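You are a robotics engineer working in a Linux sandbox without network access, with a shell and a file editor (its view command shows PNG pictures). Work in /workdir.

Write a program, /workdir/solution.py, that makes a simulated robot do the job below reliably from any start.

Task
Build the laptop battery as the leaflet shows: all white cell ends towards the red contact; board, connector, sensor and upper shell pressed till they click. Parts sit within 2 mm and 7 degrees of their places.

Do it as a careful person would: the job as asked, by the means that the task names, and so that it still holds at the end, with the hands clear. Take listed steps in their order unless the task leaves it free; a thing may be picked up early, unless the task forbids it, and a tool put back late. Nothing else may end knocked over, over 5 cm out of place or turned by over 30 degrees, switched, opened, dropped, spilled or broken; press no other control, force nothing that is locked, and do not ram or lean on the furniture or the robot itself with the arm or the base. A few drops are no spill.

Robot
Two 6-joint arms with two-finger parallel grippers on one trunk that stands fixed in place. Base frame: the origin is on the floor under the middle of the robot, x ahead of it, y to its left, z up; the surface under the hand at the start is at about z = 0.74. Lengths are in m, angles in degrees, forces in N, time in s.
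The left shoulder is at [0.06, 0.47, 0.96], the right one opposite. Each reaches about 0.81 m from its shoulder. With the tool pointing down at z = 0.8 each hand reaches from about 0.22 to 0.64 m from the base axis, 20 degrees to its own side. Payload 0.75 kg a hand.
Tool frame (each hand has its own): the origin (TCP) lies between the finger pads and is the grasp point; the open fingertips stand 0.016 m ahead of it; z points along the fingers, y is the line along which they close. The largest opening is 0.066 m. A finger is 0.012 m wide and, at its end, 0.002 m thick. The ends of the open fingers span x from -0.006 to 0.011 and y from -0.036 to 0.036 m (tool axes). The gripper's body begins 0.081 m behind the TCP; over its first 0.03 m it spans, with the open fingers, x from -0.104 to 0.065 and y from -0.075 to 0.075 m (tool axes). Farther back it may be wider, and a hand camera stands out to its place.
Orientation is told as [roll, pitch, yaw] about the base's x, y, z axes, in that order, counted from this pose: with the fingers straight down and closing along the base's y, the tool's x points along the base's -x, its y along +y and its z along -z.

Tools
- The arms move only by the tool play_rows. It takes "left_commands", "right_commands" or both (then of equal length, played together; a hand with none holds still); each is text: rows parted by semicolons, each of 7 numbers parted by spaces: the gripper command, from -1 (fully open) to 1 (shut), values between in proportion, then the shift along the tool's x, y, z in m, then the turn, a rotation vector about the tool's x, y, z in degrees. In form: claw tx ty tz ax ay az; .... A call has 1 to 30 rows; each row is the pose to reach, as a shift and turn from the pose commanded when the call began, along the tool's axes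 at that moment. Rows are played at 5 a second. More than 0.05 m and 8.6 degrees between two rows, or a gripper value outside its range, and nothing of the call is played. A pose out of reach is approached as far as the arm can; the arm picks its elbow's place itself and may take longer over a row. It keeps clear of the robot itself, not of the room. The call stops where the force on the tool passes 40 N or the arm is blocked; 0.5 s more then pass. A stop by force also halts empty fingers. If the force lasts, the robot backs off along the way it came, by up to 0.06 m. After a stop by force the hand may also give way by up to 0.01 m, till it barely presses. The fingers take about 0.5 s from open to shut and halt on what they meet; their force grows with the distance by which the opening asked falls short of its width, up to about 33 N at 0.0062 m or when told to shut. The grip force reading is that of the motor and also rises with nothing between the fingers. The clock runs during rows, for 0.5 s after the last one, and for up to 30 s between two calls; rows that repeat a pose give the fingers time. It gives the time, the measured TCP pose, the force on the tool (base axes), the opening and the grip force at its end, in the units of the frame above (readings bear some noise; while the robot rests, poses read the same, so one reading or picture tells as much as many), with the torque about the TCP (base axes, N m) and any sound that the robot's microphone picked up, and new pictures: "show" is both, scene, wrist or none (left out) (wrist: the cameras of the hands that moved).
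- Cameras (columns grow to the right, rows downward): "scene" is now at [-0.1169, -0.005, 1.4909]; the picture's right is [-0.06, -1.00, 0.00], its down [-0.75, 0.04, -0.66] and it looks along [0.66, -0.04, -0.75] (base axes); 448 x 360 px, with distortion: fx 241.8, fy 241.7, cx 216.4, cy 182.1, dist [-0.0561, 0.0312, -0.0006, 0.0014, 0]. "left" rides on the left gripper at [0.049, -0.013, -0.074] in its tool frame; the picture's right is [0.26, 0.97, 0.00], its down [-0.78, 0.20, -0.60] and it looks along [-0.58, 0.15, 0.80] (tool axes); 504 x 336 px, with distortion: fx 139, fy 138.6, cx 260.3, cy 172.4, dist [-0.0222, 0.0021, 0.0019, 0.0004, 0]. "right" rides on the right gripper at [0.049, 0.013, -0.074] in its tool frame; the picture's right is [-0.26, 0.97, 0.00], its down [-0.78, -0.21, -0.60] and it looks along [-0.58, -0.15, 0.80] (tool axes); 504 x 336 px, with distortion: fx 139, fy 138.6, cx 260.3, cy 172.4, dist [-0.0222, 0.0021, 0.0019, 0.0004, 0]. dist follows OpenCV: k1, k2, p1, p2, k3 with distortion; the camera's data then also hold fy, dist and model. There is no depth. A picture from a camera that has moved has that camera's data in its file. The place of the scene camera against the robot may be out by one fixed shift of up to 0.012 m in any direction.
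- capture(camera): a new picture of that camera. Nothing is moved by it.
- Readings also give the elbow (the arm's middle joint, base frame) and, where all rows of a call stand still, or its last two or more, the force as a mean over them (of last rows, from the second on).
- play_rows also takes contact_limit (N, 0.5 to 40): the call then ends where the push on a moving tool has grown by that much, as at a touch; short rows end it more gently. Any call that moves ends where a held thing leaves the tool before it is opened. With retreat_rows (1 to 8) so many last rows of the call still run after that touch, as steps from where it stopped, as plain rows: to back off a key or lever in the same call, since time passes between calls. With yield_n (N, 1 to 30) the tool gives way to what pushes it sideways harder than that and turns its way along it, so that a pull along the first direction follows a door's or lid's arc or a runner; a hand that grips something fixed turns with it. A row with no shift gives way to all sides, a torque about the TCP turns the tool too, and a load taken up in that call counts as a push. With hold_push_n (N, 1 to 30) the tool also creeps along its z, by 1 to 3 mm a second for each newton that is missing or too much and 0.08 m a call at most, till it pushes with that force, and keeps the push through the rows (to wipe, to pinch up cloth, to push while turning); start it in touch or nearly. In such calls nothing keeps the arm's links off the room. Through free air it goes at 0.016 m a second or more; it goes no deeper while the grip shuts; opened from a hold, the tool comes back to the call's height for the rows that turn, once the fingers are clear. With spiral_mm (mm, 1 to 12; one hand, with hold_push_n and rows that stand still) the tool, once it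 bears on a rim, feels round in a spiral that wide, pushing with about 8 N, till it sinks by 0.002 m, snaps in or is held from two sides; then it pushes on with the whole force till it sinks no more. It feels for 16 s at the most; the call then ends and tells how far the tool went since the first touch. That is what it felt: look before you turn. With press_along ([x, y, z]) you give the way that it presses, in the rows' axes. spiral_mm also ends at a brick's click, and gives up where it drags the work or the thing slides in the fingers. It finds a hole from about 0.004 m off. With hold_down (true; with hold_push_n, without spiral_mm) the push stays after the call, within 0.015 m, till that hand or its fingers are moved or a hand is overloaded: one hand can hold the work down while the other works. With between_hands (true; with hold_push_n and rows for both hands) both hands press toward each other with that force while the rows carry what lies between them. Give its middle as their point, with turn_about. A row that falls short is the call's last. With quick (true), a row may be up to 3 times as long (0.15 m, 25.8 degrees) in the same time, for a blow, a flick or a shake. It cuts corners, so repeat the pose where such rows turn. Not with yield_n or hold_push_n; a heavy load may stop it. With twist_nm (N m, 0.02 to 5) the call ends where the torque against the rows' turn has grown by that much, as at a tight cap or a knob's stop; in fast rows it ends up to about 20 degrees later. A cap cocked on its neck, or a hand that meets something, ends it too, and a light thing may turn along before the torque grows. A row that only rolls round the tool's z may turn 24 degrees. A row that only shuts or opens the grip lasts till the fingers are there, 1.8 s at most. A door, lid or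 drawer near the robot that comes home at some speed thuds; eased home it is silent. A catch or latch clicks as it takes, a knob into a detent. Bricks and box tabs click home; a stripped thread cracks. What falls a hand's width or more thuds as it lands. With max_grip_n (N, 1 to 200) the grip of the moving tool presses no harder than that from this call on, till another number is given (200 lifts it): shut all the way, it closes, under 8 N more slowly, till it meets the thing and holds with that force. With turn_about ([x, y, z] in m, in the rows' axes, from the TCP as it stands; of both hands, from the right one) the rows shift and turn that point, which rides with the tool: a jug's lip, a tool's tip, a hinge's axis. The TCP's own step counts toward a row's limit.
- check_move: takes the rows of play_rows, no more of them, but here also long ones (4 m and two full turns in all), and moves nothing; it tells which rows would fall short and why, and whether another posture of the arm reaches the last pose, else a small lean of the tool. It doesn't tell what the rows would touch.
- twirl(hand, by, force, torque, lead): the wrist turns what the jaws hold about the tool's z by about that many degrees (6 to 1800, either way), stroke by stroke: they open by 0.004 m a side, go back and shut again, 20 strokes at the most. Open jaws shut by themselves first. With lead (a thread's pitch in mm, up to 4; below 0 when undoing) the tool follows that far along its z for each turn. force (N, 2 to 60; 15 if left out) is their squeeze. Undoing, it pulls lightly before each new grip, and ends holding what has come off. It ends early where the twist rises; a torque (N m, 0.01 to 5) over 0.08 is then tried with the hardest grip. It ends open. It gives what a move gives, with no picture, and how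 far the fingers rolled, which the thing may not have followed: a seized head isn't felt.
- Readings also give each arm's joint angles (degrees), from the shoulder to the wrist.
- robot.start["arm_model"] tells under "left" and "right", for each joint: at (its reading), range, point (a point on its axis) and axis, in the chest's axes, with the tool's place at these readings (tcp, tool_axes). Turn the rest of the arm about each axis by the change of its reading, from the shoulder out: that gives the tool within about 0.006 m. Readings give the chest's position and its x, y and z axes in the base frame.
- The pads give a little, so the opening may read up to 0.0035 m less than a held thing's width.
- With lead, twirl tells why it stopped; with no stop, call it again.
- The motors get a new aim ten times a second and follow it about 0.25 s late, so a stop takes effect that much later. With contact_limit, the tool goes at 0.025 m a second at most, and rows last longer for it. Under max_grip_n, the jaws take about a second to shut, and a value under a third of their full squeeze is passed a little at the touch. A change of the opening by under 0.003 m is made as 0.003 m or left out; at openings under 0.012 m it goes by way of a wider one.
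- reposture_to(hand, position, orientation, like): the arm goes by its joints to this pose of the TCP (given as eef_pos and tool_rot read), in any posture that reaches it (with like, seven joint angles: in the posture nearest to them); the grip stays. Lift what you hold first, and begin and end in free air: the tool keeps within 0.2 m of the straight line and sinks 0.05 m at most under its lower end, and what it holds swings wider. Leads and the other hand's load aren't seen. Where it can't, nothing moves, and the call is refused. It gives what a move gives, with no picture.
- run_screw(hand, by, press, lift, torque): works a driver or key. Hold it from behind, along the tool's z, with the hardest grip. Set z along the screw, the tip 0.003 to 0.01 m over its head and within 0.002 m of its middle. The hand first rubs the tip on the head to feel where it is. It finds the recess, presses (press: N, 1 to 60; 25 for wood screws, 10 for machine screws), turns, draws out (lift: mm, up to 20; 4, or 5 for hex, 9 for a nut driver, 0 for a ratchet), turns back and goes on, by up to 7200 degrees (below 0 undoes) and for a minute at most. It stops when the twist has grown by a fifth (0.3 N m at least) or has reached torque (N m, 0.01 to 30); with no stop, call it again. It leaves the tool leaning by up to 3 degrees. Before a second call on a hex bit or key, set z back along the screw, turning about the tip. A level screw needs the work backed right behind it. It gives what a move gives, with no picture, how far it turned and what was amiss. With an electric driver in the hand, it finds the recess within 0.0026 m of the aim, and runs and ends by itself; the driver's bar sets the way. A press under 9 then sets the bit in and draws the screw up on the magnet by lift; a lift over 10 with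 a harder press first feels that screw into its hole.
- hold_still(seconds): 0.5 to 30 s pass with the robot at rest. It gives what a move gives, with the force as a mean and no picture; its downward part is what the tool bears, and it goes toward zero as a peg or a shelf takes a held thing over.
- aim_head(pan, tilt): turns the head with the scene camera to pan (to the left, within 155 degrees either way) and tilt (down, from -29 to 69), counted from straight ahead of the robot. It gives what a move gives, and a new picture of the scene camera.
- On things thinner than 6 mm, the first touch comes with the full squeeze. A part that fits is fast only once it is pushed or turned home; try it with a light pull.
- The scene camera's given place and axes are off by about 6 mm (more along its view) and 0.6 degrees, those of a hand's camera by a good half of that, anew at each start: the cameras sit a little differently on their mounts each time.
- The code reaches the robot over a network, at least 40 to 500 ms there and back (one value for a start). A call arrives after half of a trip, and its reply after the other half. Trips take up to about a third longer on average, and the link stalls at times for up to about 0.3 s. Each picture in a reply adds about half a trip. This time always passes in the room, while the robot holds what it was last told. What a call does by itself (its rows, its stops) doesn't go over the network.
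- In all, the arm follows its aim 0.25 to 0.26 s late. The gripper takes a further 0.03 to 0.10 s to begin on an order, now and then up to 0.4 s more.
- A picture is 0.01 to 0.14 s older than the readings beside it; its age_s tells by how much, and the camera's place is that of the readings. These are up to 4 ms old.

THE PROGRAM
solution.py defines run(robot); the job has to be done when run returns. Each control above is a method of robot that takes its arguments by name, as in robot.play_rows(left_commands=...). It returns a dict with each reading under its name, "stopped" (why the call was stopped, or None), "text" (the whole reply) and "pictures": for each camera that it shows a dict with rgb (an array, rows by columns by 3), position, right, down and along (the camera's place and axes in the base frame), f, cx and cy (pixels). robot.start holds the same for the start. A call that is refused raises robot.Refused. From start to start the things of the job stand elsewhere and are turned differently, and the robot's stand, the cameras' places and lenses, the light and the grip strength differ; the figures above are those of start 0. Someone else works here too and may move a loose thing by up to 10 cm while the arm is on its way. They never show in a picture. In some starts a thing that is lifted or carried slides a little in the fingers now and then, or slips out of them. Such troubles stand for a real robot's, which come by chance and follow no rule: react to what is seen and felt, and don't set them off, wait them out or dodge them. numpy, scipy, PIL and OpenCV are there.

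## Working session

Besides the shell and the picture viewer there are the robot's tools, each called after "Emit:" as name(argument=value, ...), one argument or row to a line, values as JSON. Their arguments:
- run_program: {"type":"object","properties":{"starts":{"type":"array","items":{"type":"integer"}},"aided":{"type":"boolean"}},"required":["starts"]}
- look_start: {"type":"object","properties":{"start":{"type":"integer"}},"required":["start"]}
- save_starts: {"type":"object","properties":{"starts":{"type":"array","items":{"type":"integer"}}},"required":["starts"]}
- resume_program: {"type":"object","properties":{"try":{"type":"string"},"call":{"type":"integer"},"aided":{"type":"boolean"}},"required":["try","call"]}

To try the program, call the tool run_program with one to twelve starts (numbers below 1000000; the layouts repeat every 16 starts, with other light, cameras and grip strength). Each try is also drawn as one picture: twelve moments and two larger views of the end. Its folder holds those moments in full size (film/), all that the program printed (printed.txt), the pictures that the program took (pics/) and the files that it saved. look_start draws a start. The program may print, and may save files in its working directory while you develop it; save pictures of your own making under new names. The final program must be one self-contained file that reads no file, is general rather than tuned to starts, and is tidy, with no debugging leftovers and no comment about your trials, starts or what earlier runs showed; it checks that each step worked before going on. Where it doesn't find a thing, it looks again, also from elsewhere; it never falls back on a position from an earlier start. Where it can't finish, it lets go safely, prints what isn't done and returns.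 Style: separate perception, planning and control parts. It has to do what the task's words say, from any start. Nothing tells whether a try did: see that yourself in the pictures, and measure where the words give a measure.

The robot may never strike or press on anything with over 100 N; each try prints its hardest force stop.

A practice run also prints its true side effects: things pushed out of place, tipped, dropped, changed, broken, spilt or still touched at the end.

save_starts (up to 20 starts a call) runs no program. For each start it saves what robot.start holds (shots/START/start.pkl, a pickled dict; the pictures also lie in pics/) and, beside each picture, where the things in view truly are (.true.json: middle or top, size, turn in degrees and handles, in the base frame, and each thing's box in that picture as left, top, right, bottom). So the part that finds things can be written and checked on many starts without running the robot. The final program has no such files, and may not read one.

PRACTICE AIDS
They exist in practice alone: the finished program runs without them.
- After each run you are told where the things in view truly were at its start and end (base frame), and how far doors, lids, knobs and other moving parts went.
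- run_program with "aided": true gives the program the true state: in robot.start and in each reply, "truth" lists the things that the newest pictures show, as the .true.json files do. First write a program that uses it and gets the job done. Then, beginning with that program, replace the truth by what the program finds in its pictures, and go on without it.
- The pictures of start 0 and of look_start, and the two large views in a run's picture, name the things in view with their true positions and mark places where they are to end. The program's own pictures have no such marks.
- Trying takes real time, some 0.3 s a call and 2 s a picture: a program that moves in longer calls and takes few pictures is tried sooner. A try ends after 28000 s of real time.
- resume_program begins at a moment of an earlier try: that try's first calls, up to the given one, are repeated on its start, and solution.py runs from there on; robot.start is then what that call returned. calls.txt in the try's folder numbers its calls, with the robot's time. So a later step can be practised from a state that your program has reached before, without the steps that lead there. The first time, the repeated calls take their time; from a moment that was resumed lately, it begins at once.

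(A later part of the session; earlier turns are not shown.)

```bash
cd /workdir && cat src/j_job.py dev/trace.py dev/fits.py dev/lib.py
```

```text
# ======================================================================================
# The job
# ======================================================================================

class Job:
    """Takes the steps of the leaflet in their order, each till its part is seen in place."""

    MOVES, SEARCHES, DEAR = 24, 4, 12.0

    def __init__(self, robot):
        self.rig = Rig(robot)
        self.bench, self.planner, self.hands = self.rig.bench, self.rig.planner, Fitter(self.rig)
        self.steps = [(kind, place) for kind in KINDS for place in kind.places]

    def done(self, place):
        return any(part.place is place for part in self.bench.parts)

    def loose(self, kind):
        return [part for part in self.bench.parts if part.kind is kind and part.place is None]

    def fill(self, kind, place):
        searches = pulls = presses = 0
        for _ in range(self.MOVES):
            try:
                parts = self.loose(kind)
                held = [part for part in parts if part.holder]
                started = [part for part in parts if not part.holder and self.hands.is_started(part, place)]
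                if not parts:
                    searches += 1
                    if searches > self.SEARCHES:
                        return
                    self.rig.search()
                elif started and presses < 3:
                    presses += 1
                    self.hands.press_home(started[0], place)
                else:
                    near = [part for part in parts if np.abs(self.bench.offset(part, place)).max() < 40]
                    plans = [(*self.planner.holds(part, place), part) for part in held or near or parts]
                    cost, series, part = min(plans, key=lambda plan: plan[0])
                    note("plan", kind.name, "%.1f" % cost, series and [(g.arm.side, g.in_air) for g in series], part.pose[:3, 3])  #dev
                    if not held and (series is None or cost > self.DEAR and pulls < 2 and kind is not CELL):
                        pulls += 1
                        self.hands.pull_nearer(part)
                    else:
                        self.advance(part, place, series)
            except Trouble as trouble:
                note("TROUBLE", trouble)  #dev
                self.recover()
            if self.done(place):
                return

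    def advance(self, part, place, series):
        if not part.holder:
            self.hands.pick(part, series[0])
        elif series is None:
            self.hands.set_down(part)
        elif len(series) == 1:
            self.hands.put_in(part, place)
        elif series[1].in_air:
            self.hands.hand_over(part, *series[:2])
        else:
            self.hands.set_down(part, series[1])

    def recover(self):
        """After trouble: notice what has been dropped, and get the hands clear of things."""
        for arm in self.rig.arms:
            for part in [part for part in self.bench.parts if part.holder is arm]:
                if arm.gap < 0.45 * part.width:
                    self.bench.lose(part)
            try:
                if any(part.holder is arm for part in self.bench.parts):
                    arm.move(shift(0, 0, 20) @ arm.tool, 5, free=False)
                elif distance(arm.tool, self.rig.parked(arm))[0] > 40:
                    arm.grip(min(arm.gap + 8, OPEN) if arm.gap > 1 and arm.opening == 0 else arm.opening)
                    arm.move(drawn_back(arm.tool, 40), 8, free=False)
            except Trouble:
                pass

    def work(self):
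        self.rig.get_ready()
        for kind, place in self.steps:
            trace_step(self, kind, place)  #dev
            self.fill(kind, place)
            if not self.done(place):
                note("GAVE UP", kind.name); self.clear_away(); continue  #dev
                raise Trouble("the %s could not be fitted" % kind.name)

    def clear_away(self):
        """Set down what is still held, and take the hands away."""
        for _ in range(3):
            try:
                for part in [part for part in self.bench.parts if part.holder]:
                    self.hands.set_down(part)
                for arm in self.rig.arms:
                    self.rig.park(arm)
                return
            except Trouble:
                self.recover()


def run(robot):
    job = Job(robot)
    trace_start(job)  #dev
    try:
        job.work()
    except Trouble as trouble:
        print("Stopped: %s." % trouble)
    job.clear_away()
    left = [kind.name for kind, place in job.steps if not job.done(place)]
    print("Not done: %s." % ", ".join(left) if left else "The battery is built.")
    trace_end()  #dev
import pickle, time, os
np.set_printoptions(suppress=True,linewidth=220,precision=2)
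TR=dict(calls=[],fits=[],t0=time.time(),ims=[],n=0,verbose=True)
def trace_call(arm,free):
    TR['calls'].append((arm.side,arm.chain.inverse(arm.command),arm.q.copy(),arm.way.copy(),free,arm.reply['t'],np.r_[arm.reply[arm.side+'_wrist_force'],arm.reply[arm.side+'_wrist_torque']],arm.gap,arm.opening))
    TR['t']=arm.reply['t']
    txt=[l for l in arm.reply['text'].split('\n') if any(k in l for k in('sound','click','thud','crack','heard'))]
    if txt: note('SOUND',txt)
    if arm.reply['stopped']: note('STOPPED',str(arm.reply['stopped'])[:160].replace('\n',' '))
    if truth_of(arm.reply): TR['truth']=truth_of(arm.reply)
def fmt(a):
    if hasattr(a,'_fields'): return ' '.join('%s %.1f'%x for x in zip(a._fields,a))
    if isinstance(a,np.ndarray): return '['+' '.join('%.1f'%x for x in a.ravel())+']'
    if isinstance(a,list) and a and isinstance(a[0],tuple): return ' '.join('('+','.join(str(x) if not isinstance(x,(float,np.floating)) else '%g'%round(float(x),2) for x in t)+')' for t in a)
    return str(a)
def note(*a):
    with open('log.txt','a') as f: print('[%d %.0f]'%(TR['robot']._n,TR.get('t',0)),*map(fmt,a),file=f)
def trace_start(job):
    TR['robot']=job.rig.robot; TR['job']=job
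    if 'dev_start' in globals(): dev_start(job)
def state_of(job):
    B=job.bench
    return dict(n=TR['robot']._n,shell=B.shell,play=B.play,clutter=B.clutter.__dict__,
        parts=[dict(p.__dict__,kind=KINDS.index(p.kind),holder=None,place=None if p.place is None else [q is p.place for q in p.kind.places].index(True)) for p in B.parts],
        arms=[dict(cal=(a.calibration.x,a.calibration.P,a.calibration.q),lag=(a.lag.x,a.lag.P),mount=a.mount,gain=a.gain,way=a.way,opening=a.opening,command=a.command) for a in job.rig.arms])
def trace_step(job,kind,place):
    k=[p is place for _,p in job.steps].index(True); note('=== STEP',k,kind.name,'cpu %.0f'%time.process_time())
    os.makedirs('st',exist_ok=True); pickle.dump(state_of(job),open('st/%d.pkl'%k,'wb'))
def picture_of(view,bodies,others=(),label='',size=330,focus=None):
    o=Outline(view,bodies,others,400)
    px=o.locate(o.edges(bodies))[0] if len(o.edge) else np.array([[0,0],[view.width,view.height]])
    lo,hi=px.min(0)-10,px.max(0)+10
    if focus is not None: lo,hi=focus[:2],focus[2:]
    c,h=(np.add(lo,hi))/2,max(np.subtract(hi,lo).max()/2,35); z=size/(2*h)
    M=np.array([[-z,0,size/2+z*c[0]],[0,-z,size/2+z*c[1]]])
    im=cv2.warpAffine(view.rgb.clip(0,255).astype(np.uint8)[:,:,::-1],M,(size,size),flags=cv2.INTER_CUBIC)
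    im=((im/255.)**.7*255).astype(np.uint8)
    for u,v in px@M[:,:2].T+M[:,2]:
        if 0<=u<size-1 and 0<=v<size-1: im[int(v+.5),int(u+.5)]=(255,0,255)
    cv2.putText(im,label,(3,13),0,.42,(0,255,255),1)
    return im
def keep_image(im):
    os.makedirs('fit',exist_ok=True); cv2.imwrite('fit/%03d.jpg'%TR['n'],im,[cv2.IMWRITE_JPEG_QUALITY,92]); TR['n']+=1
def trace_fit(tag,fit,*more):
    if not TR['verbose']: return
    view,place,others=fit.sights[-1]
    note(' fit',TR['n'],tag,'agr %.2f len %d'%(fit.agreement,fit.length),fit.x[:6],*more)
    keep_image(picture_of(view,place(fit.x),others,'%d %s %.2f'%(TR['n'],tag,fit.agreement)))
def trace_end():
    pickle.dump(TR['calls'],open('calls.pkl','wb')); note('real %.0f cpu %.0f'%(time.time()-TR['t0'],time.process_time()))
def truth_of(o):
    t=o.get('truth',[]); return t['things'] if isinstance(t,dict) else t
def truth_pose(t):
    T=shift(np.array(t['centre'])*1000); n=t['name']
    if 'contact' in n: return T@turn(Z,t['yaw'])
    if n in('control board','connector','heat sensor'): return T@turn(Z,t['yaw']+270)@turn(Y,t['tilt'])
    return T@turn(Z,t['yaw']+90)@turn(X,0)
import sys,glob,cv2
from mont import mont
run=glob.glob('/workdir/runs/%s*/fit'%sys.argv[1])[0]
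ids=[]
for a in sys.argv[2:]:
    if '-' in a: i,j=map(int,a.split('-')); ids+=range(i,j+1)
    else: ids.append(int(a))
ims=[cv2.imread('%s/%03d.jpg'%(run,i)) for i in ids]; ims=[i for i in ims if i is not None]
mont(ims,min(5,len(ims)),'v/a.png')
import glob,pickle,sys,time,os,json
sys.path.insert(0,'/workdir/dev')
for _f in sorted(glob.glob('/workdir/src/[a-z]_*.py')): exec(compile(open(_f).read(),_f,'exec'))
from mont import mont,bgr,zoom
np.set_printoptions(suppress=True,linewidth=200,precision=2)
if 'TABLE_TONE' not in globals(): TABLE_TONE=np.array([125.,132,138])
def overlay(view,bodies,others=(),crop=None,z=4,gamma=0.6,reach=400,col=(0,255,0)):
    o=Outline(view,bodies,others,reach)
    px=o.locate(o.edges(bodies))[0] if len(o.edge) else np.zeros((0,2))
    if crop is None:
        lo=np.maximum(px.min(0)-8,0).astype(int); hi=np.minimum(px.max(0)+8,[view.width,view.height]).astype(int); crop=(*lo,*hi)
    im=bgr({'rgb':view.rgb.clip(0,255).astype(np.uint8)},crop,z,False,gamma)
    for u,v in (px-crop[:2]+.5)*z:
        if 0<=u<im.shape[1] and 0<=v<im.shape[0]: im[int(v),int(u)]=col
    return im
def load(run): return pickle.load(open(glob.glob('/workdir/runs/%s/D.pkl'%run)[0],'rb'))
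def pic(d): return d['o']['pictures'][d['side']]
def trace_fit(*a): pass
def trace_call(*a): pass
def note(*a): pass
def survey(s):
    D=load('012_start%d'%s); views=[]
    for d in D['views']:
        v=View(d['pic']); v.pose,v.tool,v.gap,v.q,v.side=d['pose'],d['tool'],d['gap'],d['q'],d['side']; views.append(v)
    S=View(D['scene']); S.rgb*=table_gain(S,D['shell'])
    for vs in(views[:9],views[9:]):
        g=np.median([table_gain(v,D['shell']) for v in vs[:4]],0)
        for v in vs: v.rgb*=g
    return D,views,S
def truth_pose(t):
    T=shift(np.array(t['centre'])*1000); n=t['name']
    if 'contact' in n: return T@turn(Z,t['yaw'])
    if n in('control board','connector','heat sensor'): return T@turn(Z,t['yaw']+270)@turn(Y,t['tilt'])
    return T@turn(Z,t['yaw']+90)@turn(X,0)
def truth_parts(s):
    names={k.name:k for k in KINDS}; seen={}
    for f in sorted(glob.glob('/workdir/shots/%d/pics/*.true.json'%(s%16))):
        for t in json.load(open(f))['things']:
            if t['name'] in names: seen[tuple(t['centre'])]=(names[t['name']],truth_pose(t))
    return list(seen.values())

SHELL_AT=lambda s:np.array([448+50*(s%16 in(9,10,11)),[-40,60,-90,60,160,10,110,10,-40,-40,60,60,-40,-40,110,60][s%16],740.])
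class FakeArm:
    def __init__(s,side):
        s.side,s.sign=side,1 if side=='left' else -1; s.chain=Chain([60,470*s.sign,960]); s.calibration=Calibration(s.chain); s.opening=66
        s.q=s.calibration.posture(pointing([300,380*s.sign,1010],-30*s.sign))
    def solids(s): return []
    tool=property(lambda s:s.calibration.tool(s.q))
def describe(T):
    return 'lean %.0f'%np.degrees(np.arccos(-T[2,2]))
```

Emit:
run_program(
  starts=[28,29,33],
)

```text
start 28: the program ran to its end; ended at 6371 s after 3221 calls; force stops 3, the hardest at 40 N; side effects: kit brush tipped; kit brush was pushed out of place; charge red lead was pushed out of place; picture: runs/013_start28/film.png
truly, at the start (base frame, m): minus contact middle [0.34, -0.241, 0.755], turned -81.0 degrees; bridge contact middle [0.348, -0.289, 0.755], turned -81.0 degrees; bridge contact middle [0.405, -0.231, 0.755], turned -81.0 degrees; plus contact middle [0.413, -0.278, 0.755], turned -81.0 degrees; battery cell middle [0.297, -0.008, 0.749], turned 89.0 degrees; battery cell middle [0.274, 0.142, 0.749], turned -80.0 degrees; battery cell middle [0.329, 0.069, 0.749], turned -151.0 degrees; battery cell middle [0.673, 0.179, 0.749], turned -157.0 degrees; battery cell middle [0.508, 0.17, 0.755], turned -90.0 degrees; battery cell middle [0.453, 0.116, 0.755], turned 118.0 degrees; control board middle [0.359, -0.041, 0.743], turned 111.0 degrees; connector middle [0.342, -0.195, 0.747], turned 46.0 degrees; heat sensor middle [0.596, -0.219, 0.743], turned 26.0 degrees; upper battery shell middle [0.566, -0.026, 0.747], turned -101.0 degrees; wide red plug middle [0.45, -0.36, 0.744], turned -90.0 degrees; contact rest middle [0.435, -0.25, 0.745], turned -81.0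 degrees
truly, at the end (base frame, m): minus contact middle [0.445, 0.093, 0.745], turned -90.0 degrees; bridge contact middle [0.332, -0.074, 0.742], turned 77.0 degrees; bridge contact middle [0.375, 0.001, 0.742], turned 135.0 degrees; plus contact middle [0.45, -0.161, 0.747], turned -72.0 degrees; battery cell middle [0.47, 0.038, 0.749], turned -84.0 degrees; battery cell middle [0.422, 0.039, 0.749], turned -111.0 degrees; battery cell middle [0.474, -0.103, 0.749], turned -89.0 degrees; battery cell middle [0.419, -0.096, 0.749], turned -101.0 degrees; battery cell middle [0.441, -0.033, 0.749], turned -90.0 degrees; battery cell middle [0.438, 0.033, 0.749], turned -111.0 degrees; control board middle [0.32, -0.012, 0.743], turned 125.0 degrees; connector middle [0.453, -0.12, 0.743], turned 91.0 degrees; upper battery shell middle [0.567, -0.026, 0.747], turned -100.0 degrees; red lead middle [0.302, -0.321, 0.743]; wide red plug middle [0.388, -0.306, 0.744], turned -107.0 degrees; slim red plug middle [0.409, -0.348, 0.744], turned -96.0 degrees
Not done: minus contact, bridge contact, bridge contact, plus contact, control board, connector, heat sensor, battery cell, battery cell, battery cell, battery cell, battery cell, battery cell, upper battery shell.

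start 29: the program ran to its end; ended at 4404 s after 1887 calls; force stops 42, the hardest at 60 N; side effects: kit brush tipped; kit swabs tipped; pack cell0 on the floor; kit swabs was pushed out of place; kit tray was pushed out of place; kit brush was pushed out of place; picture: runs/013_start29/film.png
truly, at the start (base frame, m): minus contact middle [0.392, -0.208, 0.755], turned -102.0 degrees; bridge contact middle [0.382, -0.255, 0.755], turned -102.0 degrees; bridge contact middle [0.456, -0.221, 0.755], turned -102.0 degrees; plus contact middle [0.447, -0.268, 0.755], turned -102.0 degrees; battery cell middle [0.308, 0.223, 0.749], turned -148.0 degrees; battery cell middle [0.409, 0.126, 0.755], turned -28.0 degrees; battery cell middle [0.31, -0.064, 0.749], turned 128.0 degrees; battery cell middle [0.374, -0.003, 0.749], turned 101.0 degrees; battery cell middle [0.585, 0.098, 0.749], turned 179.0 degrees; battery cell middle [0.305, 0.039, 0.749], turned 136.0 degrees; control board middle [0.535, -0.208, 0.749], turned 127.0 degrees; connector middle [0.611, -0.255, 0.748], turned 47.0 degrees; heat sensor middle [0.384, -0.074, 0.743], turned -68.0 degrees; upper battery shell middle [0.563, -0.04, 0.747], turned -90.0 degrees; wide red plug middle [0.45, -0.36, 0.744], turned -90.0 degrees; slim red plug middle [0.45, -0.41, 0.744], turned -90.0 degrees
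truly, at the end (base frame, m): minus contact middle [0.27, -0.006, 0.742], turned 9.0 degrees; bridge contact middle [0.303, 0.122, 0.759], turned 124.0 degrees; plus contact middle [0.443, -0.147, 0.751], turned 90.0 degrees; battery cell middle [0.223, 0.232, 0.009], turned 87.0 degrees; battery cell middle [0.454, 0.03, 0.751], turned -90.0 degrees; battery cell middle [0.432, 0.031, 0.751], turned -90.0 degrees; control board middle [0.298, -0.262, 0.749], turned -98.0 degrees; connector middle [0.312, -0.192, 0.752], turned -139.0 degrees; heat sensor middle [0.407, -0.059, 0.743], turned -30.0 degrees; upper battery shell middle [0.448, -0.04, 0.756], turned -90.0 degrees; red lead middle [0.352, -0.385, 0.742]; yellow lead middle [0.349, -0.506, 0.742]; wide red plug middle [0.45, -0.36, 0.744], turned -90.0 degrees; slim red plug middle [0.45, -0.41, 0.744], turned -90.0 degrees; white tray middle [0.32, 0.206, 0.765], turned -56.0 degrees; contact rest middle [0.46, -0.258, 0.745], turned -106.0 degrees
Not done: minus contact, bridge contact, bridge contact, control board, connector, heat sensor, battery cell, battery cell, battery cell, battery cell.

start 33: the program ran to its end; ended at 6284 s after 3133 calls; force stops 9, the hardest at 57 N; side effects: none; picture: runs/013_start33/film.png
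truly, at the start (base frame, m): minus contact middle [0.383, -0.114, 0.755], turned -97.0 degrees; bridge contact middle [0.378, -0.162, 0.755], turned -97.0 degrees; bridge contact middle [0.449, -0.122, 0.755], turned -97.0 degrees; plus contact middle [0.443, -0.169, 0.755], turned -97.0 degrees; battery cell middle [0.362, 0.009, 0.749], turned -24.0 degrees; battery cell middle [0.348, 0.262, 0.755], turned -88.0 degrees; battery cell middle [0.652, 0.174, 0.749], turned -104.0 degrees; battery cell middle [0.342, 0.123, 0.749], turned 15.0 degrees; battery cell middle [0.28, 0.186, 0.749], turned -87.0 degrees; battery cell middle [0.3, 0.281, 0.749], turned 85.0 degrees; control board middle [0.592, -0.121, 0.749], turned -30.0 degrees; connector middle [0.3, -0.188, 0.743], turned -46.0 degrees; heat sensor middle [0.283, 0.004, 0.743], turned -120.0 degrees; upper battery shell middle [0.563, 0.052, 0.747], turned -93.0 degrees; contact rest middle [0.472, -0.148, 0.745], turned -97.0 degrees; red lead middle [0.352, -0.285, 0.742]
truly, at the end (base frame, m): minus contact middle [0.296, 0.07, 0.749], turned -85.0 degrees; bridge contact middle [0.361, -0.173, 0.755], turned -97.0 degrees; bridge contact middle [0.443, 0.095, 0.751], turned 90.0 degrees; plus contact middle [0.446, -0.076, 0.745], turned -90.0 degrees; battery cell middle [0.433, 0.061, 0.751], turned -90.0 degrees; battery cell middle [0.455, 0.047, 0.751], turned 90.0 degrees; battery cell middle [0.658, 0.181, 0.749], turned -107.0 degrees; battery cell middle [0.455, 0.131, 0.751], turned -90.0 degrees; battery cell middle [0.455, -0.019, 0.756], turned -88.0 degrees; battery cell middle [0.433, 0.131, 0.751], turned -90.0 degrees; control board middle [0.56, -0.12, 0.749], turned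 -47.0 degrees; connector middle [0.47, 0.005, 0.754], turned -90.0 degrees; upper battery shell middle [0.563, 0.052, 0.747], turned -93.0 degrees; yellow lead middle [0.348, -0.406, 0.742]; red lead middle [0.352, -0.285, 0.742]; white tray middle [0.418, 0.45, 0.757], turned -90.0 degrees
Not done: minus contact, bridge contact, bridge contact, control board, connector, heat sensor, battery cell, battery cell, battery cell, battery cell, battery cell, upper battery shell.
```

```bash
cd /workdir && wc -l runs/013_start*/log.txt && tail -n1 runs/013_start*/log.txt && head -150 runs/013_start28/log.txt | cut -c1-200
```

```text
  2069 runs/013_start28/log.txt
  1145 runs/013_start29/log.txt
  2042 runs/013_start33/log.txt
  5256 total
==> runs/013_start28/log.txt <==
[3222 6371] real 7797 cpu 716

==> runs/013_start29/log.txt <==
[1888 4404] real 5574 cpu 411

==> runs/013_start33/log.txt <==
[3134 6284] real 7966 cpu 591
[18 41]  fit 0 mount left agr 0.61 len 3818 [-3.1 2.2 -0.5 0.4 0.1 0.2]
[18 41]  fit 1 shell left agr 0.40 len 3876 [1.6 -0.1 -0.2 -0.2 0.1 -1.9]
[18 41]  fit 2 shell left agr 0.37 len 2543 [0.8 1.1 0.7 0.1 -0.2 -0.5]
[18 41]  fit 3 shell left agr 0.36 len 4526 [-0.4 -0.7 -0.0 0.1 -1.0 -0.3]
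[18 41]  fit 4 shell left agr 0.33 len 2216 [-0.2 -0.2 0.1 0.5 -0.4 0.5]
[18 41]  fit 5 shell left agr 0.38 len 2833 [0.1 0.8 0.2 0.5 -0.4 0.3]
[18 41] calibrated left [0.8 0.0 -0.0 -2.8 -2.6 -3.8 5.4 -6.4 0.7 0.3 -0.0 -0.2 -0.2 -0.1 0.0]
[32 92]  fit 6 mount right agr 0.64 len 4196 [1.5 -0.7 3.1 -0.2 -0.3 -0.1]
[32 92]  fit 7 shell right agr 0.39 len 3449 [-0.5 1.3 0.3 1.3 -0.7 -1.1]
[32 92]  fit 8 shell right agr 0.42 len 3475 [0.3 0.4 0.2 -0.3 -1.1 -0.5]
[32 92]  fit 9 shell right agr 0.43 len 4962 [-0.4 -0.2 0.1 -0.7 -0.9 0.2]
[32 92]  fit 10 shell right agr 0.42 len 1907 [0.0 -0.2 0.1 -0.1 -0.3 0.0]
[32 92]  fit 11 shell right agr 0.49 len 2315 [0.2 -0.2 -0.3 -0.6 -0.5 -0.4]
[32 92] calibrated right [-0.7 -0.0 -0.1 1.9 0.5 -1.8 15.1 -11.8 0.2 0.2 0.0 -0.2 -0.1 -0.1 0.2]
[33 103] found minus contact (0.67,352,-252) (0.35,522,282) (0.25,462,55) (0.22,370,-240) (-0.02,552,372) (-0.83,580,-90)
[33 103] found bridge contact (0.71,422,-240) (0.37,360,-300) (0.35,440,132) (0.34,450,145) (0.28,458,138) (0.13,510,122) (0.12,510,132)
[33 103] found plus contact (0.99,428,-288) (0.57,452,-420) (0.46,452,-372) (0.35,448,-292) (0.13,442,-275) (0.03,405,-282)
[33 103] found control board (0.8,376,-51) (-0,464,-515) (-0.01,433,-486) (-0.18,488,-479) (-0.2,428,-538) (-0.23,486,-506)
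[33 103] found connector (0.7,355,-205) (0.57,458,-600) (0.22,530,415) (0.14,650,430) (-0.02,555,398) (-0.32,702,428)
[33 103] found heat sensor (0.87,608,-225) (0.39,462,-540) (0.05,360,-10) (-0.08,392,-90) (-0.23,372,-35) (-0.29,382,-65)
[33 103] found battery cell (0.9,310,-18) (0.89,344,60) (0.83,522,163) (0.8,288,136) (0.8,466,112) (0.72,696,174) (-0.32,534,187) (-0.42,494,95) (-0.46,329,0) (-0.49,689,151) (-1,360,88)
[33 103] found upper battery shell (0.66,578,-35) (0.07,673,66) (0.01,799,11) (-0.23,677,-103) (-0.3,760,-532) (-0.32,711,41)
[33 103] === STEP 0 minus contact cpu 40
[33 103] plan minus contact 4.6 (right,False) (left,False) [352.5 -252.5 755.0]
[34 135]  fit 12 lying minus contact agr 0.32 len 227 [1.8 0.2 -0.0 -2.5 1.1 2.5] share 0.65 [0.0]
[35 137]  fit 13 lying minus contact agr 0.35 len 507 [0.1 -0.1 0.5 -1.2 -0.1 0.2] share 0.75 [0.0]
[40 143] at the grasp right [-0.3 0.8 -0.7]
[41 145] gap 39.1 of 40.0
[42 146]  fit 14 held minus contact agr 0.45 len 320 [-0.4 -0.0 0.8 -0.3 2.7 -0.3] share 0.56 [0.0]
[42 146] plan minus contact 4.2 (right,False) (left,False) [353.9 -253.7 777.7]
[43 151]  fit 15 held minus contact agr 0.43 len 319 [0.2 0.1 -0.3 0.1 -0.5 -0.1] share 0.78 [0.0]
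[49 160]  fit 16 lying minus contact agr 0.44 len 263 [-0.0 -0.3 -0.3 -0.1 -0.3 0.0] share 0.61 [0.0]
[49 160] plan minus contact 1.2 (left,False) [281.0 9.0 748.6]
[51 168]  fit 17 lying minus contact agr 0.20 len 231 [-0.6 -0.8 -0.5 -1.4 2.3 -0.4] share 0.67 [0.0]
[51 168]  fit 18 lying battery cell agr 0.38 len 186 [-0.5 0.3 -1.0 1.8 0.0 -1.4] share 0.82 [0.0 -234.5]
[52 170]  fit 19 lying minus contact agr 0.19 len 504 [0.4 -0.2 -0.3 0.4 -1.4 0.1] share 0.40 [0.0]
[58 177] at the grasp left [-0.7 -0.8 -0.5]
[59 179] gap 2.9 of 4.0
[60 180]  fit 20 held minus contact agr 0.21 len 166 [-0.7 0.1 -0.2 -0.5 1.5 -0.1] share 0.42 [0.0]
[60 180] plan minus contact 0.7 (left,False) [281.8 6.6 775.9]
[61 185]  fit 21 shell left agr 0.40 len 4456 [0.5 0.3 -0.5 0.5 -0.8 0.0]
[61 185]  fit 22 held minus contact agr 0.18 len 161 [-0.3 0.1 0.3 -1.0 -0.3 0.1] share 0.58 [0.0]
[62 187]  fit 23 shell left agr 0.44 len 4303 [-0.4 -0.1 -0.5 -0.2 -0.6 0.1]
[62 187]  fit 24 held minus contact agr 0.14 len 162 [0.4 0.0 0.1 -0.2 0.2 0.0] share 0.40 [0.0]
[66 193] hover toe 13.9 heel 21.2 back 4.3 across -0.6
[67 195] dip toe 5.4 heel 12.8 back 4.4 across -1.9 wanted 2.1
[68 196]  fit 25 shell left agr 0.45 len 4398 [0.4 0.4 -0.9 0.3 -0.6 0.2]
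[68 196]  fit 26 held minus contact agr 0.15 len 167 [0.1 0.1 -0.2 1.0 0.8 0.3] share 0.38 [0.0]
[72 202] hover toe 14.3 heel 21.3 back 3.2 across -2.4
[73 204] dip toe 1.0 heel 8.0 back 2.1 across 1.4 wanted 2.1
[74 206] slide toe 3.7 heel 10.3 back -0.6 across 1.9
[75 207] heel toe 1.1 heel 5.1 back -0.0 across 0.1
[76 208] level toe -0.3 heel -0.7 back -0.3 across 0.2
[77 210]  fit 27 shell left agr 0.38 len 4408 [-0.1 0.3 0.1 0.0 -0.5 0.3]
[77 210]  fit 28 held minus contact agr 0.18 len 114 [0.1 0.1 -0.2 1.4 0.0 0.2] share 0.22 [0.0]
[77 210] down toe -0.5 heel -0.6 back -0.0 across 0.3
[81 216]  fit 29 shell left agr 0.36 len 4919 [-0.2 0.6 -0.4 0.3 -0.1 0.2]
[81 216]  fit 30 lying minus contact agr 0.16 len 257 [0.6 1.7 4.7 -4.5 -1.1 -0.4] share 0.34 [0.0]
[81 216] review minus contact [2.2 -0.4 4.3 2.8 -0.4 3.7] False
[81 216] plan minus contact 1.3 (left,False) [457.8 57.5 755.1]
[83 224]  fit 31 lying minus contact agr 0.08 len 243 [5.8 -5.8 2.8 3.3 -1.3 -0.1] share 0.54 [0.0]
[84 226]  fit 32 lying minus contact agr 0.08 len 526 [2.3 0.2 0.6 0.9 -0.4 -0.8] share 0.50 [0.0]
[91 235] at the grasp left [1.0 1.2 1.4]
[92 236] gap 2.9 of 4.0
[93 238]  fit 33 held minus contact agr 0.08 len 127 [-4.9 -0.3 -0.3 -1.8 1.3 -0.9] share 0.45 [0.0]
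[93 238] plan minus contact 4.0 (left,False) (left,False) [463.1 52.4 788.3]
[95 248]  fit 34 held minus contact agr 0.26 len 117 [-1.7 -0.5 2.1 1.7 -1.9 -0.4] share 0.53 [0.0]
[101 257]  fit 35 lying minus contact agr 0.19 len 241 [-1.0 1.4 -1.7 -0.5 0.3 -0.7] share 0.49 [0.0]
[101 257] plan minus contact 1.1 (left,False) [303.6 70.3 752.4]
[103 264]  fit 36 lying minus contact agr 0.15 len 229 [1.7 -0.0 -1.4 2.0 0.1 0.7] share 0.59 [0.0]
[103 264]  fit 37 lying battery cell agr 0.46 len 242 [-0.5 -1.9 -3.8 0.1 -0.3 -1.3] share 0.92 [0.0 -341.5]
[104 266]  fit 38 lying minus contact agr 0.14 len 508 [0.0 -0.2 -0.7 -0.4 -0.4 1.0] share 0.45 [0.0]
[108 271] at the grasp left [-0.5 0.6 -0.3]
[109 273] gap 2.9 of 4.0
[110 275]  fit 39 held minus contact agr 0.18 len 165 [-0.8 -0.0 0.8 -0.0 1.7 -0.4] share 0.54 [0.0]
[110 275] plan minus contact 0.6 (left,False) [305.8 70.1 773.6]
[112 282]  fit 40 shell left agr 0.40 len 4477 [0.5 0.0 -0.4 0.4 -0.0 -0.4]
[112 282]  fit 41 held minus contact agr 0.16 len 162 [-0.3 -0.0 0.8 -0.4 -0.7 0.3] share 0.70 [0.0]
[113 284]  fit 42 shell left agr 0.45 len 4436 [0.7 0.1 0.1 -0.6 0.0 -0.1]
[113 284]  fit 43 held minus contact agr 0.20 len 150 [0.2 0.1 -0.4 0.4 1.1 0.6] share 0.38 [0.0]
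[117 290] hover toe 13.7 heel 20.9 back 3.5 across -1.8
[118 292] dip toe 6.4 heel 13.5 back 4.8 across -2.1 wanted 2.1
[119 293]  fit 44 shell left agr 0.44 len 4525 [0.3 0.2 -1.1 0.4 -0.8 0.5]
[119 293]  fit 45 held minus contact agr 0.16 len 157 [0.2 -0.1 0.3 -1.2 -0.3 -0.2] share 0.44 [0.0]
[122 298] hover toe 11.1 heel 18.0 back 2.3 across 0.1
[123 299] dip toe 1.6 heel 8.4 back 1.5 across 1.9 wanted 2.1
[124 301] slide toe 4.6 heel 11.3 back -0.8 across 0.7
[125 302] heel toe 1.9 heel 5.6 back -0.6 across 0.0
[126 303] level toe 0.5 heel 0.4 back -1.3 across -0.1
[127 305]  fit 46 shell left agr 0.40 len 4475 [-0.6 0.3 0.3 -0.1 -0.3 0.2]
[127 305]  fit 47 held minus contact agr 0.07 len 133 [0.1 0.1 -0.2 1.4 0.4 0.3] share 0.25 [0.0]
[127 305] down toe 0.3 heel 0.1 back -0.7 across 0.1
[131 312]  fit 48 shell left agr 0.36 len 4833 [0.4 -0.1 -0.3 0.4 -0.0 0.1]
[131 312]  fit 49 lying minus contact agr 0.10 len 180 [-0.1 -3.0 -2.8 2.4 0.6 -1.1] share 0.44 [0.0]
[131 312] review minus contact [-3.3 0.6 -2.4 -2.3 0.6 -1.6] False
[131 312] plan minus contact inf None [456.8 52.2 749.0]
[133 322]  fit 50 lying minus contact agr 0.17 len 151 [1.5 -3.2 -1.1 -0.2 -1.0 1.5] share 0.52 [0.0]
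[143 336]  fit 51 lying minus contact agr 0.32 len 196 [17.6 -3.0 -3.4 -9.8 -0.3 7.2] share 0.34 [0.0]
[143 336] plan minus contact 1.5 (left,False) [457.2 77.5 744.5]
[144 338]  fit 52 lying minus contact agr 0.66 len 154 [0.9 0.1 -0.9 -5.1 -0.8 -0.8] share 0.48 [0.0]
[144 338]  fit 53 lying battery cell agr 0.34 len 259 [5.3 -3.2 1.3 3.8 1.8 6.7] share 0.94 [0.0 -606.5]
[145 340]  fit 54 lying minus contact agr 0.33 len 309 [-0.9 -0.8 -1.9 -2.3 -0.0 0.3] share 0.76 [0.0]
[150 346] at the grasp left [-2.5 0.4 -5.0]
[150 346] TROUBLE the fingers do not get to the minus contact
[152 350] plan minus contact 1.9 (left,False) [457.2 76.8 741.7]
[154 357]  fit 55 lying minus contact agr 0.25 len 215 [2.0 -2.0 0.7 -4.9 1.0 -0.2] share 0.33 [0.0]
[154 357]  fit 56 lying battery cell agr 0.26 len 107 [0.7 2.0 -0.1 0.4 0.4 0.5] share 0.72 [0.0]
[155 359]  fit 57 lying minus contact agr 0.23 len 477 [0.5 0.0 -1.4 0.5 0.2 -0.0] share 0.59 [0.0]
[162 367] at the grasp left [-3.9 -1.7 -6.0]
[162 367] TROUBLE the fingers do not get to the minus contact
[164 370] plan minus contact 3.5 (left,False) [459.7 74.8 741.1]
[166 377]  fit 58 lying minus contact agr 0.61 len 225 [0.1 -4.8 -0.5 -8.3 -1.9 -1.8] share 0.61 [0.0]
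[166 377]  fit 59 lying battery cell agr 0.32 len 284 [1.8 -1.1 0.5 3.7 2.2 4.9] share 0.93 [0.0]
[166 377] plan minus contact inf None [459.8 70.0 740.7]
[167 381]  fit 60 lying minus contact agr 0.24 len 249 [1.4 1.7 2.3 4.7 2.3 -0.6] share 0.59 [0.0]
[176 395]  fit 61 lying minus contact agr 0.19 len 244 [12.7 12.9 -1.5 15.2 -1.0 -4.7] share 0.18 [0.0]
[176 395] TROUBLE the minus contact is not where it was seen
[200 460] found minus contact (0.39,495,-102) (0.22,552,268) (0.22,500,-150) (0.2,428,-300) (0.05,552,372) (-0.19,418,-258)
[200 460] plan minus contact 4.8 (right,False) (left,False) [495.0 -102.5 755.0]
[202 470]  fit 62 lying minus contact agr 0.26 len 246 [8.3 -6.0 3.4 3.5 -12.1 19.1] share 0.15 [0.0]
[202 470] TROUBLE the minus contact is not where it was seen
[225 540] found minus contact (0.28,462,85) (0.17,500,-112) (0.14,505,-160) (0.1,440,122) (0.05,555,372) (-0.6,385,150)
[225 540] plan minus contact 1.3 (left,False) [462.5 85.0 755.0]
[226 548]  fit 63 lying minus contact agr 0.15 len 264 [4.2 15.4 5.8 -2.1 0.3 0.3] share 0.12 [0.0]
[226 548] TROUBLE the minus contact is not where it was seen
[250 616] found minus contact (0.6,415,-258) (0.35,500,-118) (0.27,555,268) (0.24,502,-152) (0.23,522,285) (0.06,552,370)
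[250 616] plan minus contact 4.6 (right,False) (left,False) [415.0 -257.5 755.0]
[251 625]  fit 64 lying minus contact agr 0.18 len 238 [5.6 6.8 -1.0 1.8 0.7 -2.6] share -4.01 [0.0]
[251 625] TROUBLE the minus contact is not where it was seen
[272 681] found minus contact (0.5,500,-118) (0.33,502,-152) (0.26,415,-250) (0.06,552,370) (-0.21,442,68) (-0.28,430,-295)
[272 681] plan minus contact 4.8 (right,False) (left,False) [500.0 -117.5 755.0]
[273 689]  fit 65 lying minus contact agr 0.20 len 238 [1.8 -2.0 2.3 -0.8 -6.2 -13.9] share 0.54 [0.0]
[274 691]  fit 66 lying minus contact agr 0.20 len 526 [-0.1 0.2 1.4 -0.5 -0.1 -0.1] share 0.43 [0.0]
[281 700] at the grasp right [0.6 -0.0 -0.5]
[282 701] gap 0.0 of 4.0
[282 701] TROUBLE the fingers have not got the minus contact
[284 705] plan minus contact 4.8 (right,False) (left,False) [501.7 -119.3 758.7]
[286 712]  fit 67 lying minus contact agr 0.21 len 233 [0.0 -0.2 0.5 0.7 2.4 -1.0] share 0.61 [0.0]
[287 714]  fit 68 lying minus contact agr 0.21 len 518 [-0.5 0.0 0.3 0.1 0.3 0.5] share 0.55 [0.0]
[289 717] at the grasp right [0.6 -0.5 -0.2]
[290 718] gap 0.0 of 4.0
[290 718] TROUBLE the fingers have not got the minus contact
[292 722] plan minus contact 4.9 (right,False) (left,False) [501.2 -119.5 759.5]
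[293 726]  fit 69 lying minus contact agr 0.25 len 243 [3.7 0.4 -0.7 -0.2 -8.2 0.7] share 0.49 [0.0]
[294 728]  fit 70 lying minus contact agr 0.27 len 532 [-0.1 -0.0 -0.0 -0.1 -0.5 0.0] share 0.50 [0.0]
[298 733] at the grasp right [0.0 -0.2 -0.0]
[299 735] gap 0.0 of 40.0
[299 735] TROUBLE the fingers have not got the minus contact
[301 738] plan minus contact 4.9 (right,False) (left,False) [504.8 -119.1 758.8]
[303 746]  fit 71 lying minus contact agr 0.30 len 236 [-5.8 0.2 -3.0 0.5 9.3 -1.0] share 0.45 [0.0]
```

```bash
cd /workdir && dev/py dev/fits.py 013_start28 17 19 20 22 24 27-33 47-50 && ls runs/013_start28 && ls runs/013_start28/pics | head -8 && head -5 runs/013_start28/calls.txt | cut -c1-200
```

```text
calls.pkl
calls.txt
film
film.png
fit
log.txt
pics
printed.txt
solution.py
st
000_left.json
000_left.png
000_right.json
000_right.png
000_scene.json
000_scene.png
006_scene.json
006_scene.png
1 0.8 s reposture_to
2 3.5 s play_rows
3 4.3 s reposture_to
4 6.0 s play_rows
5 6.1 s capture
```

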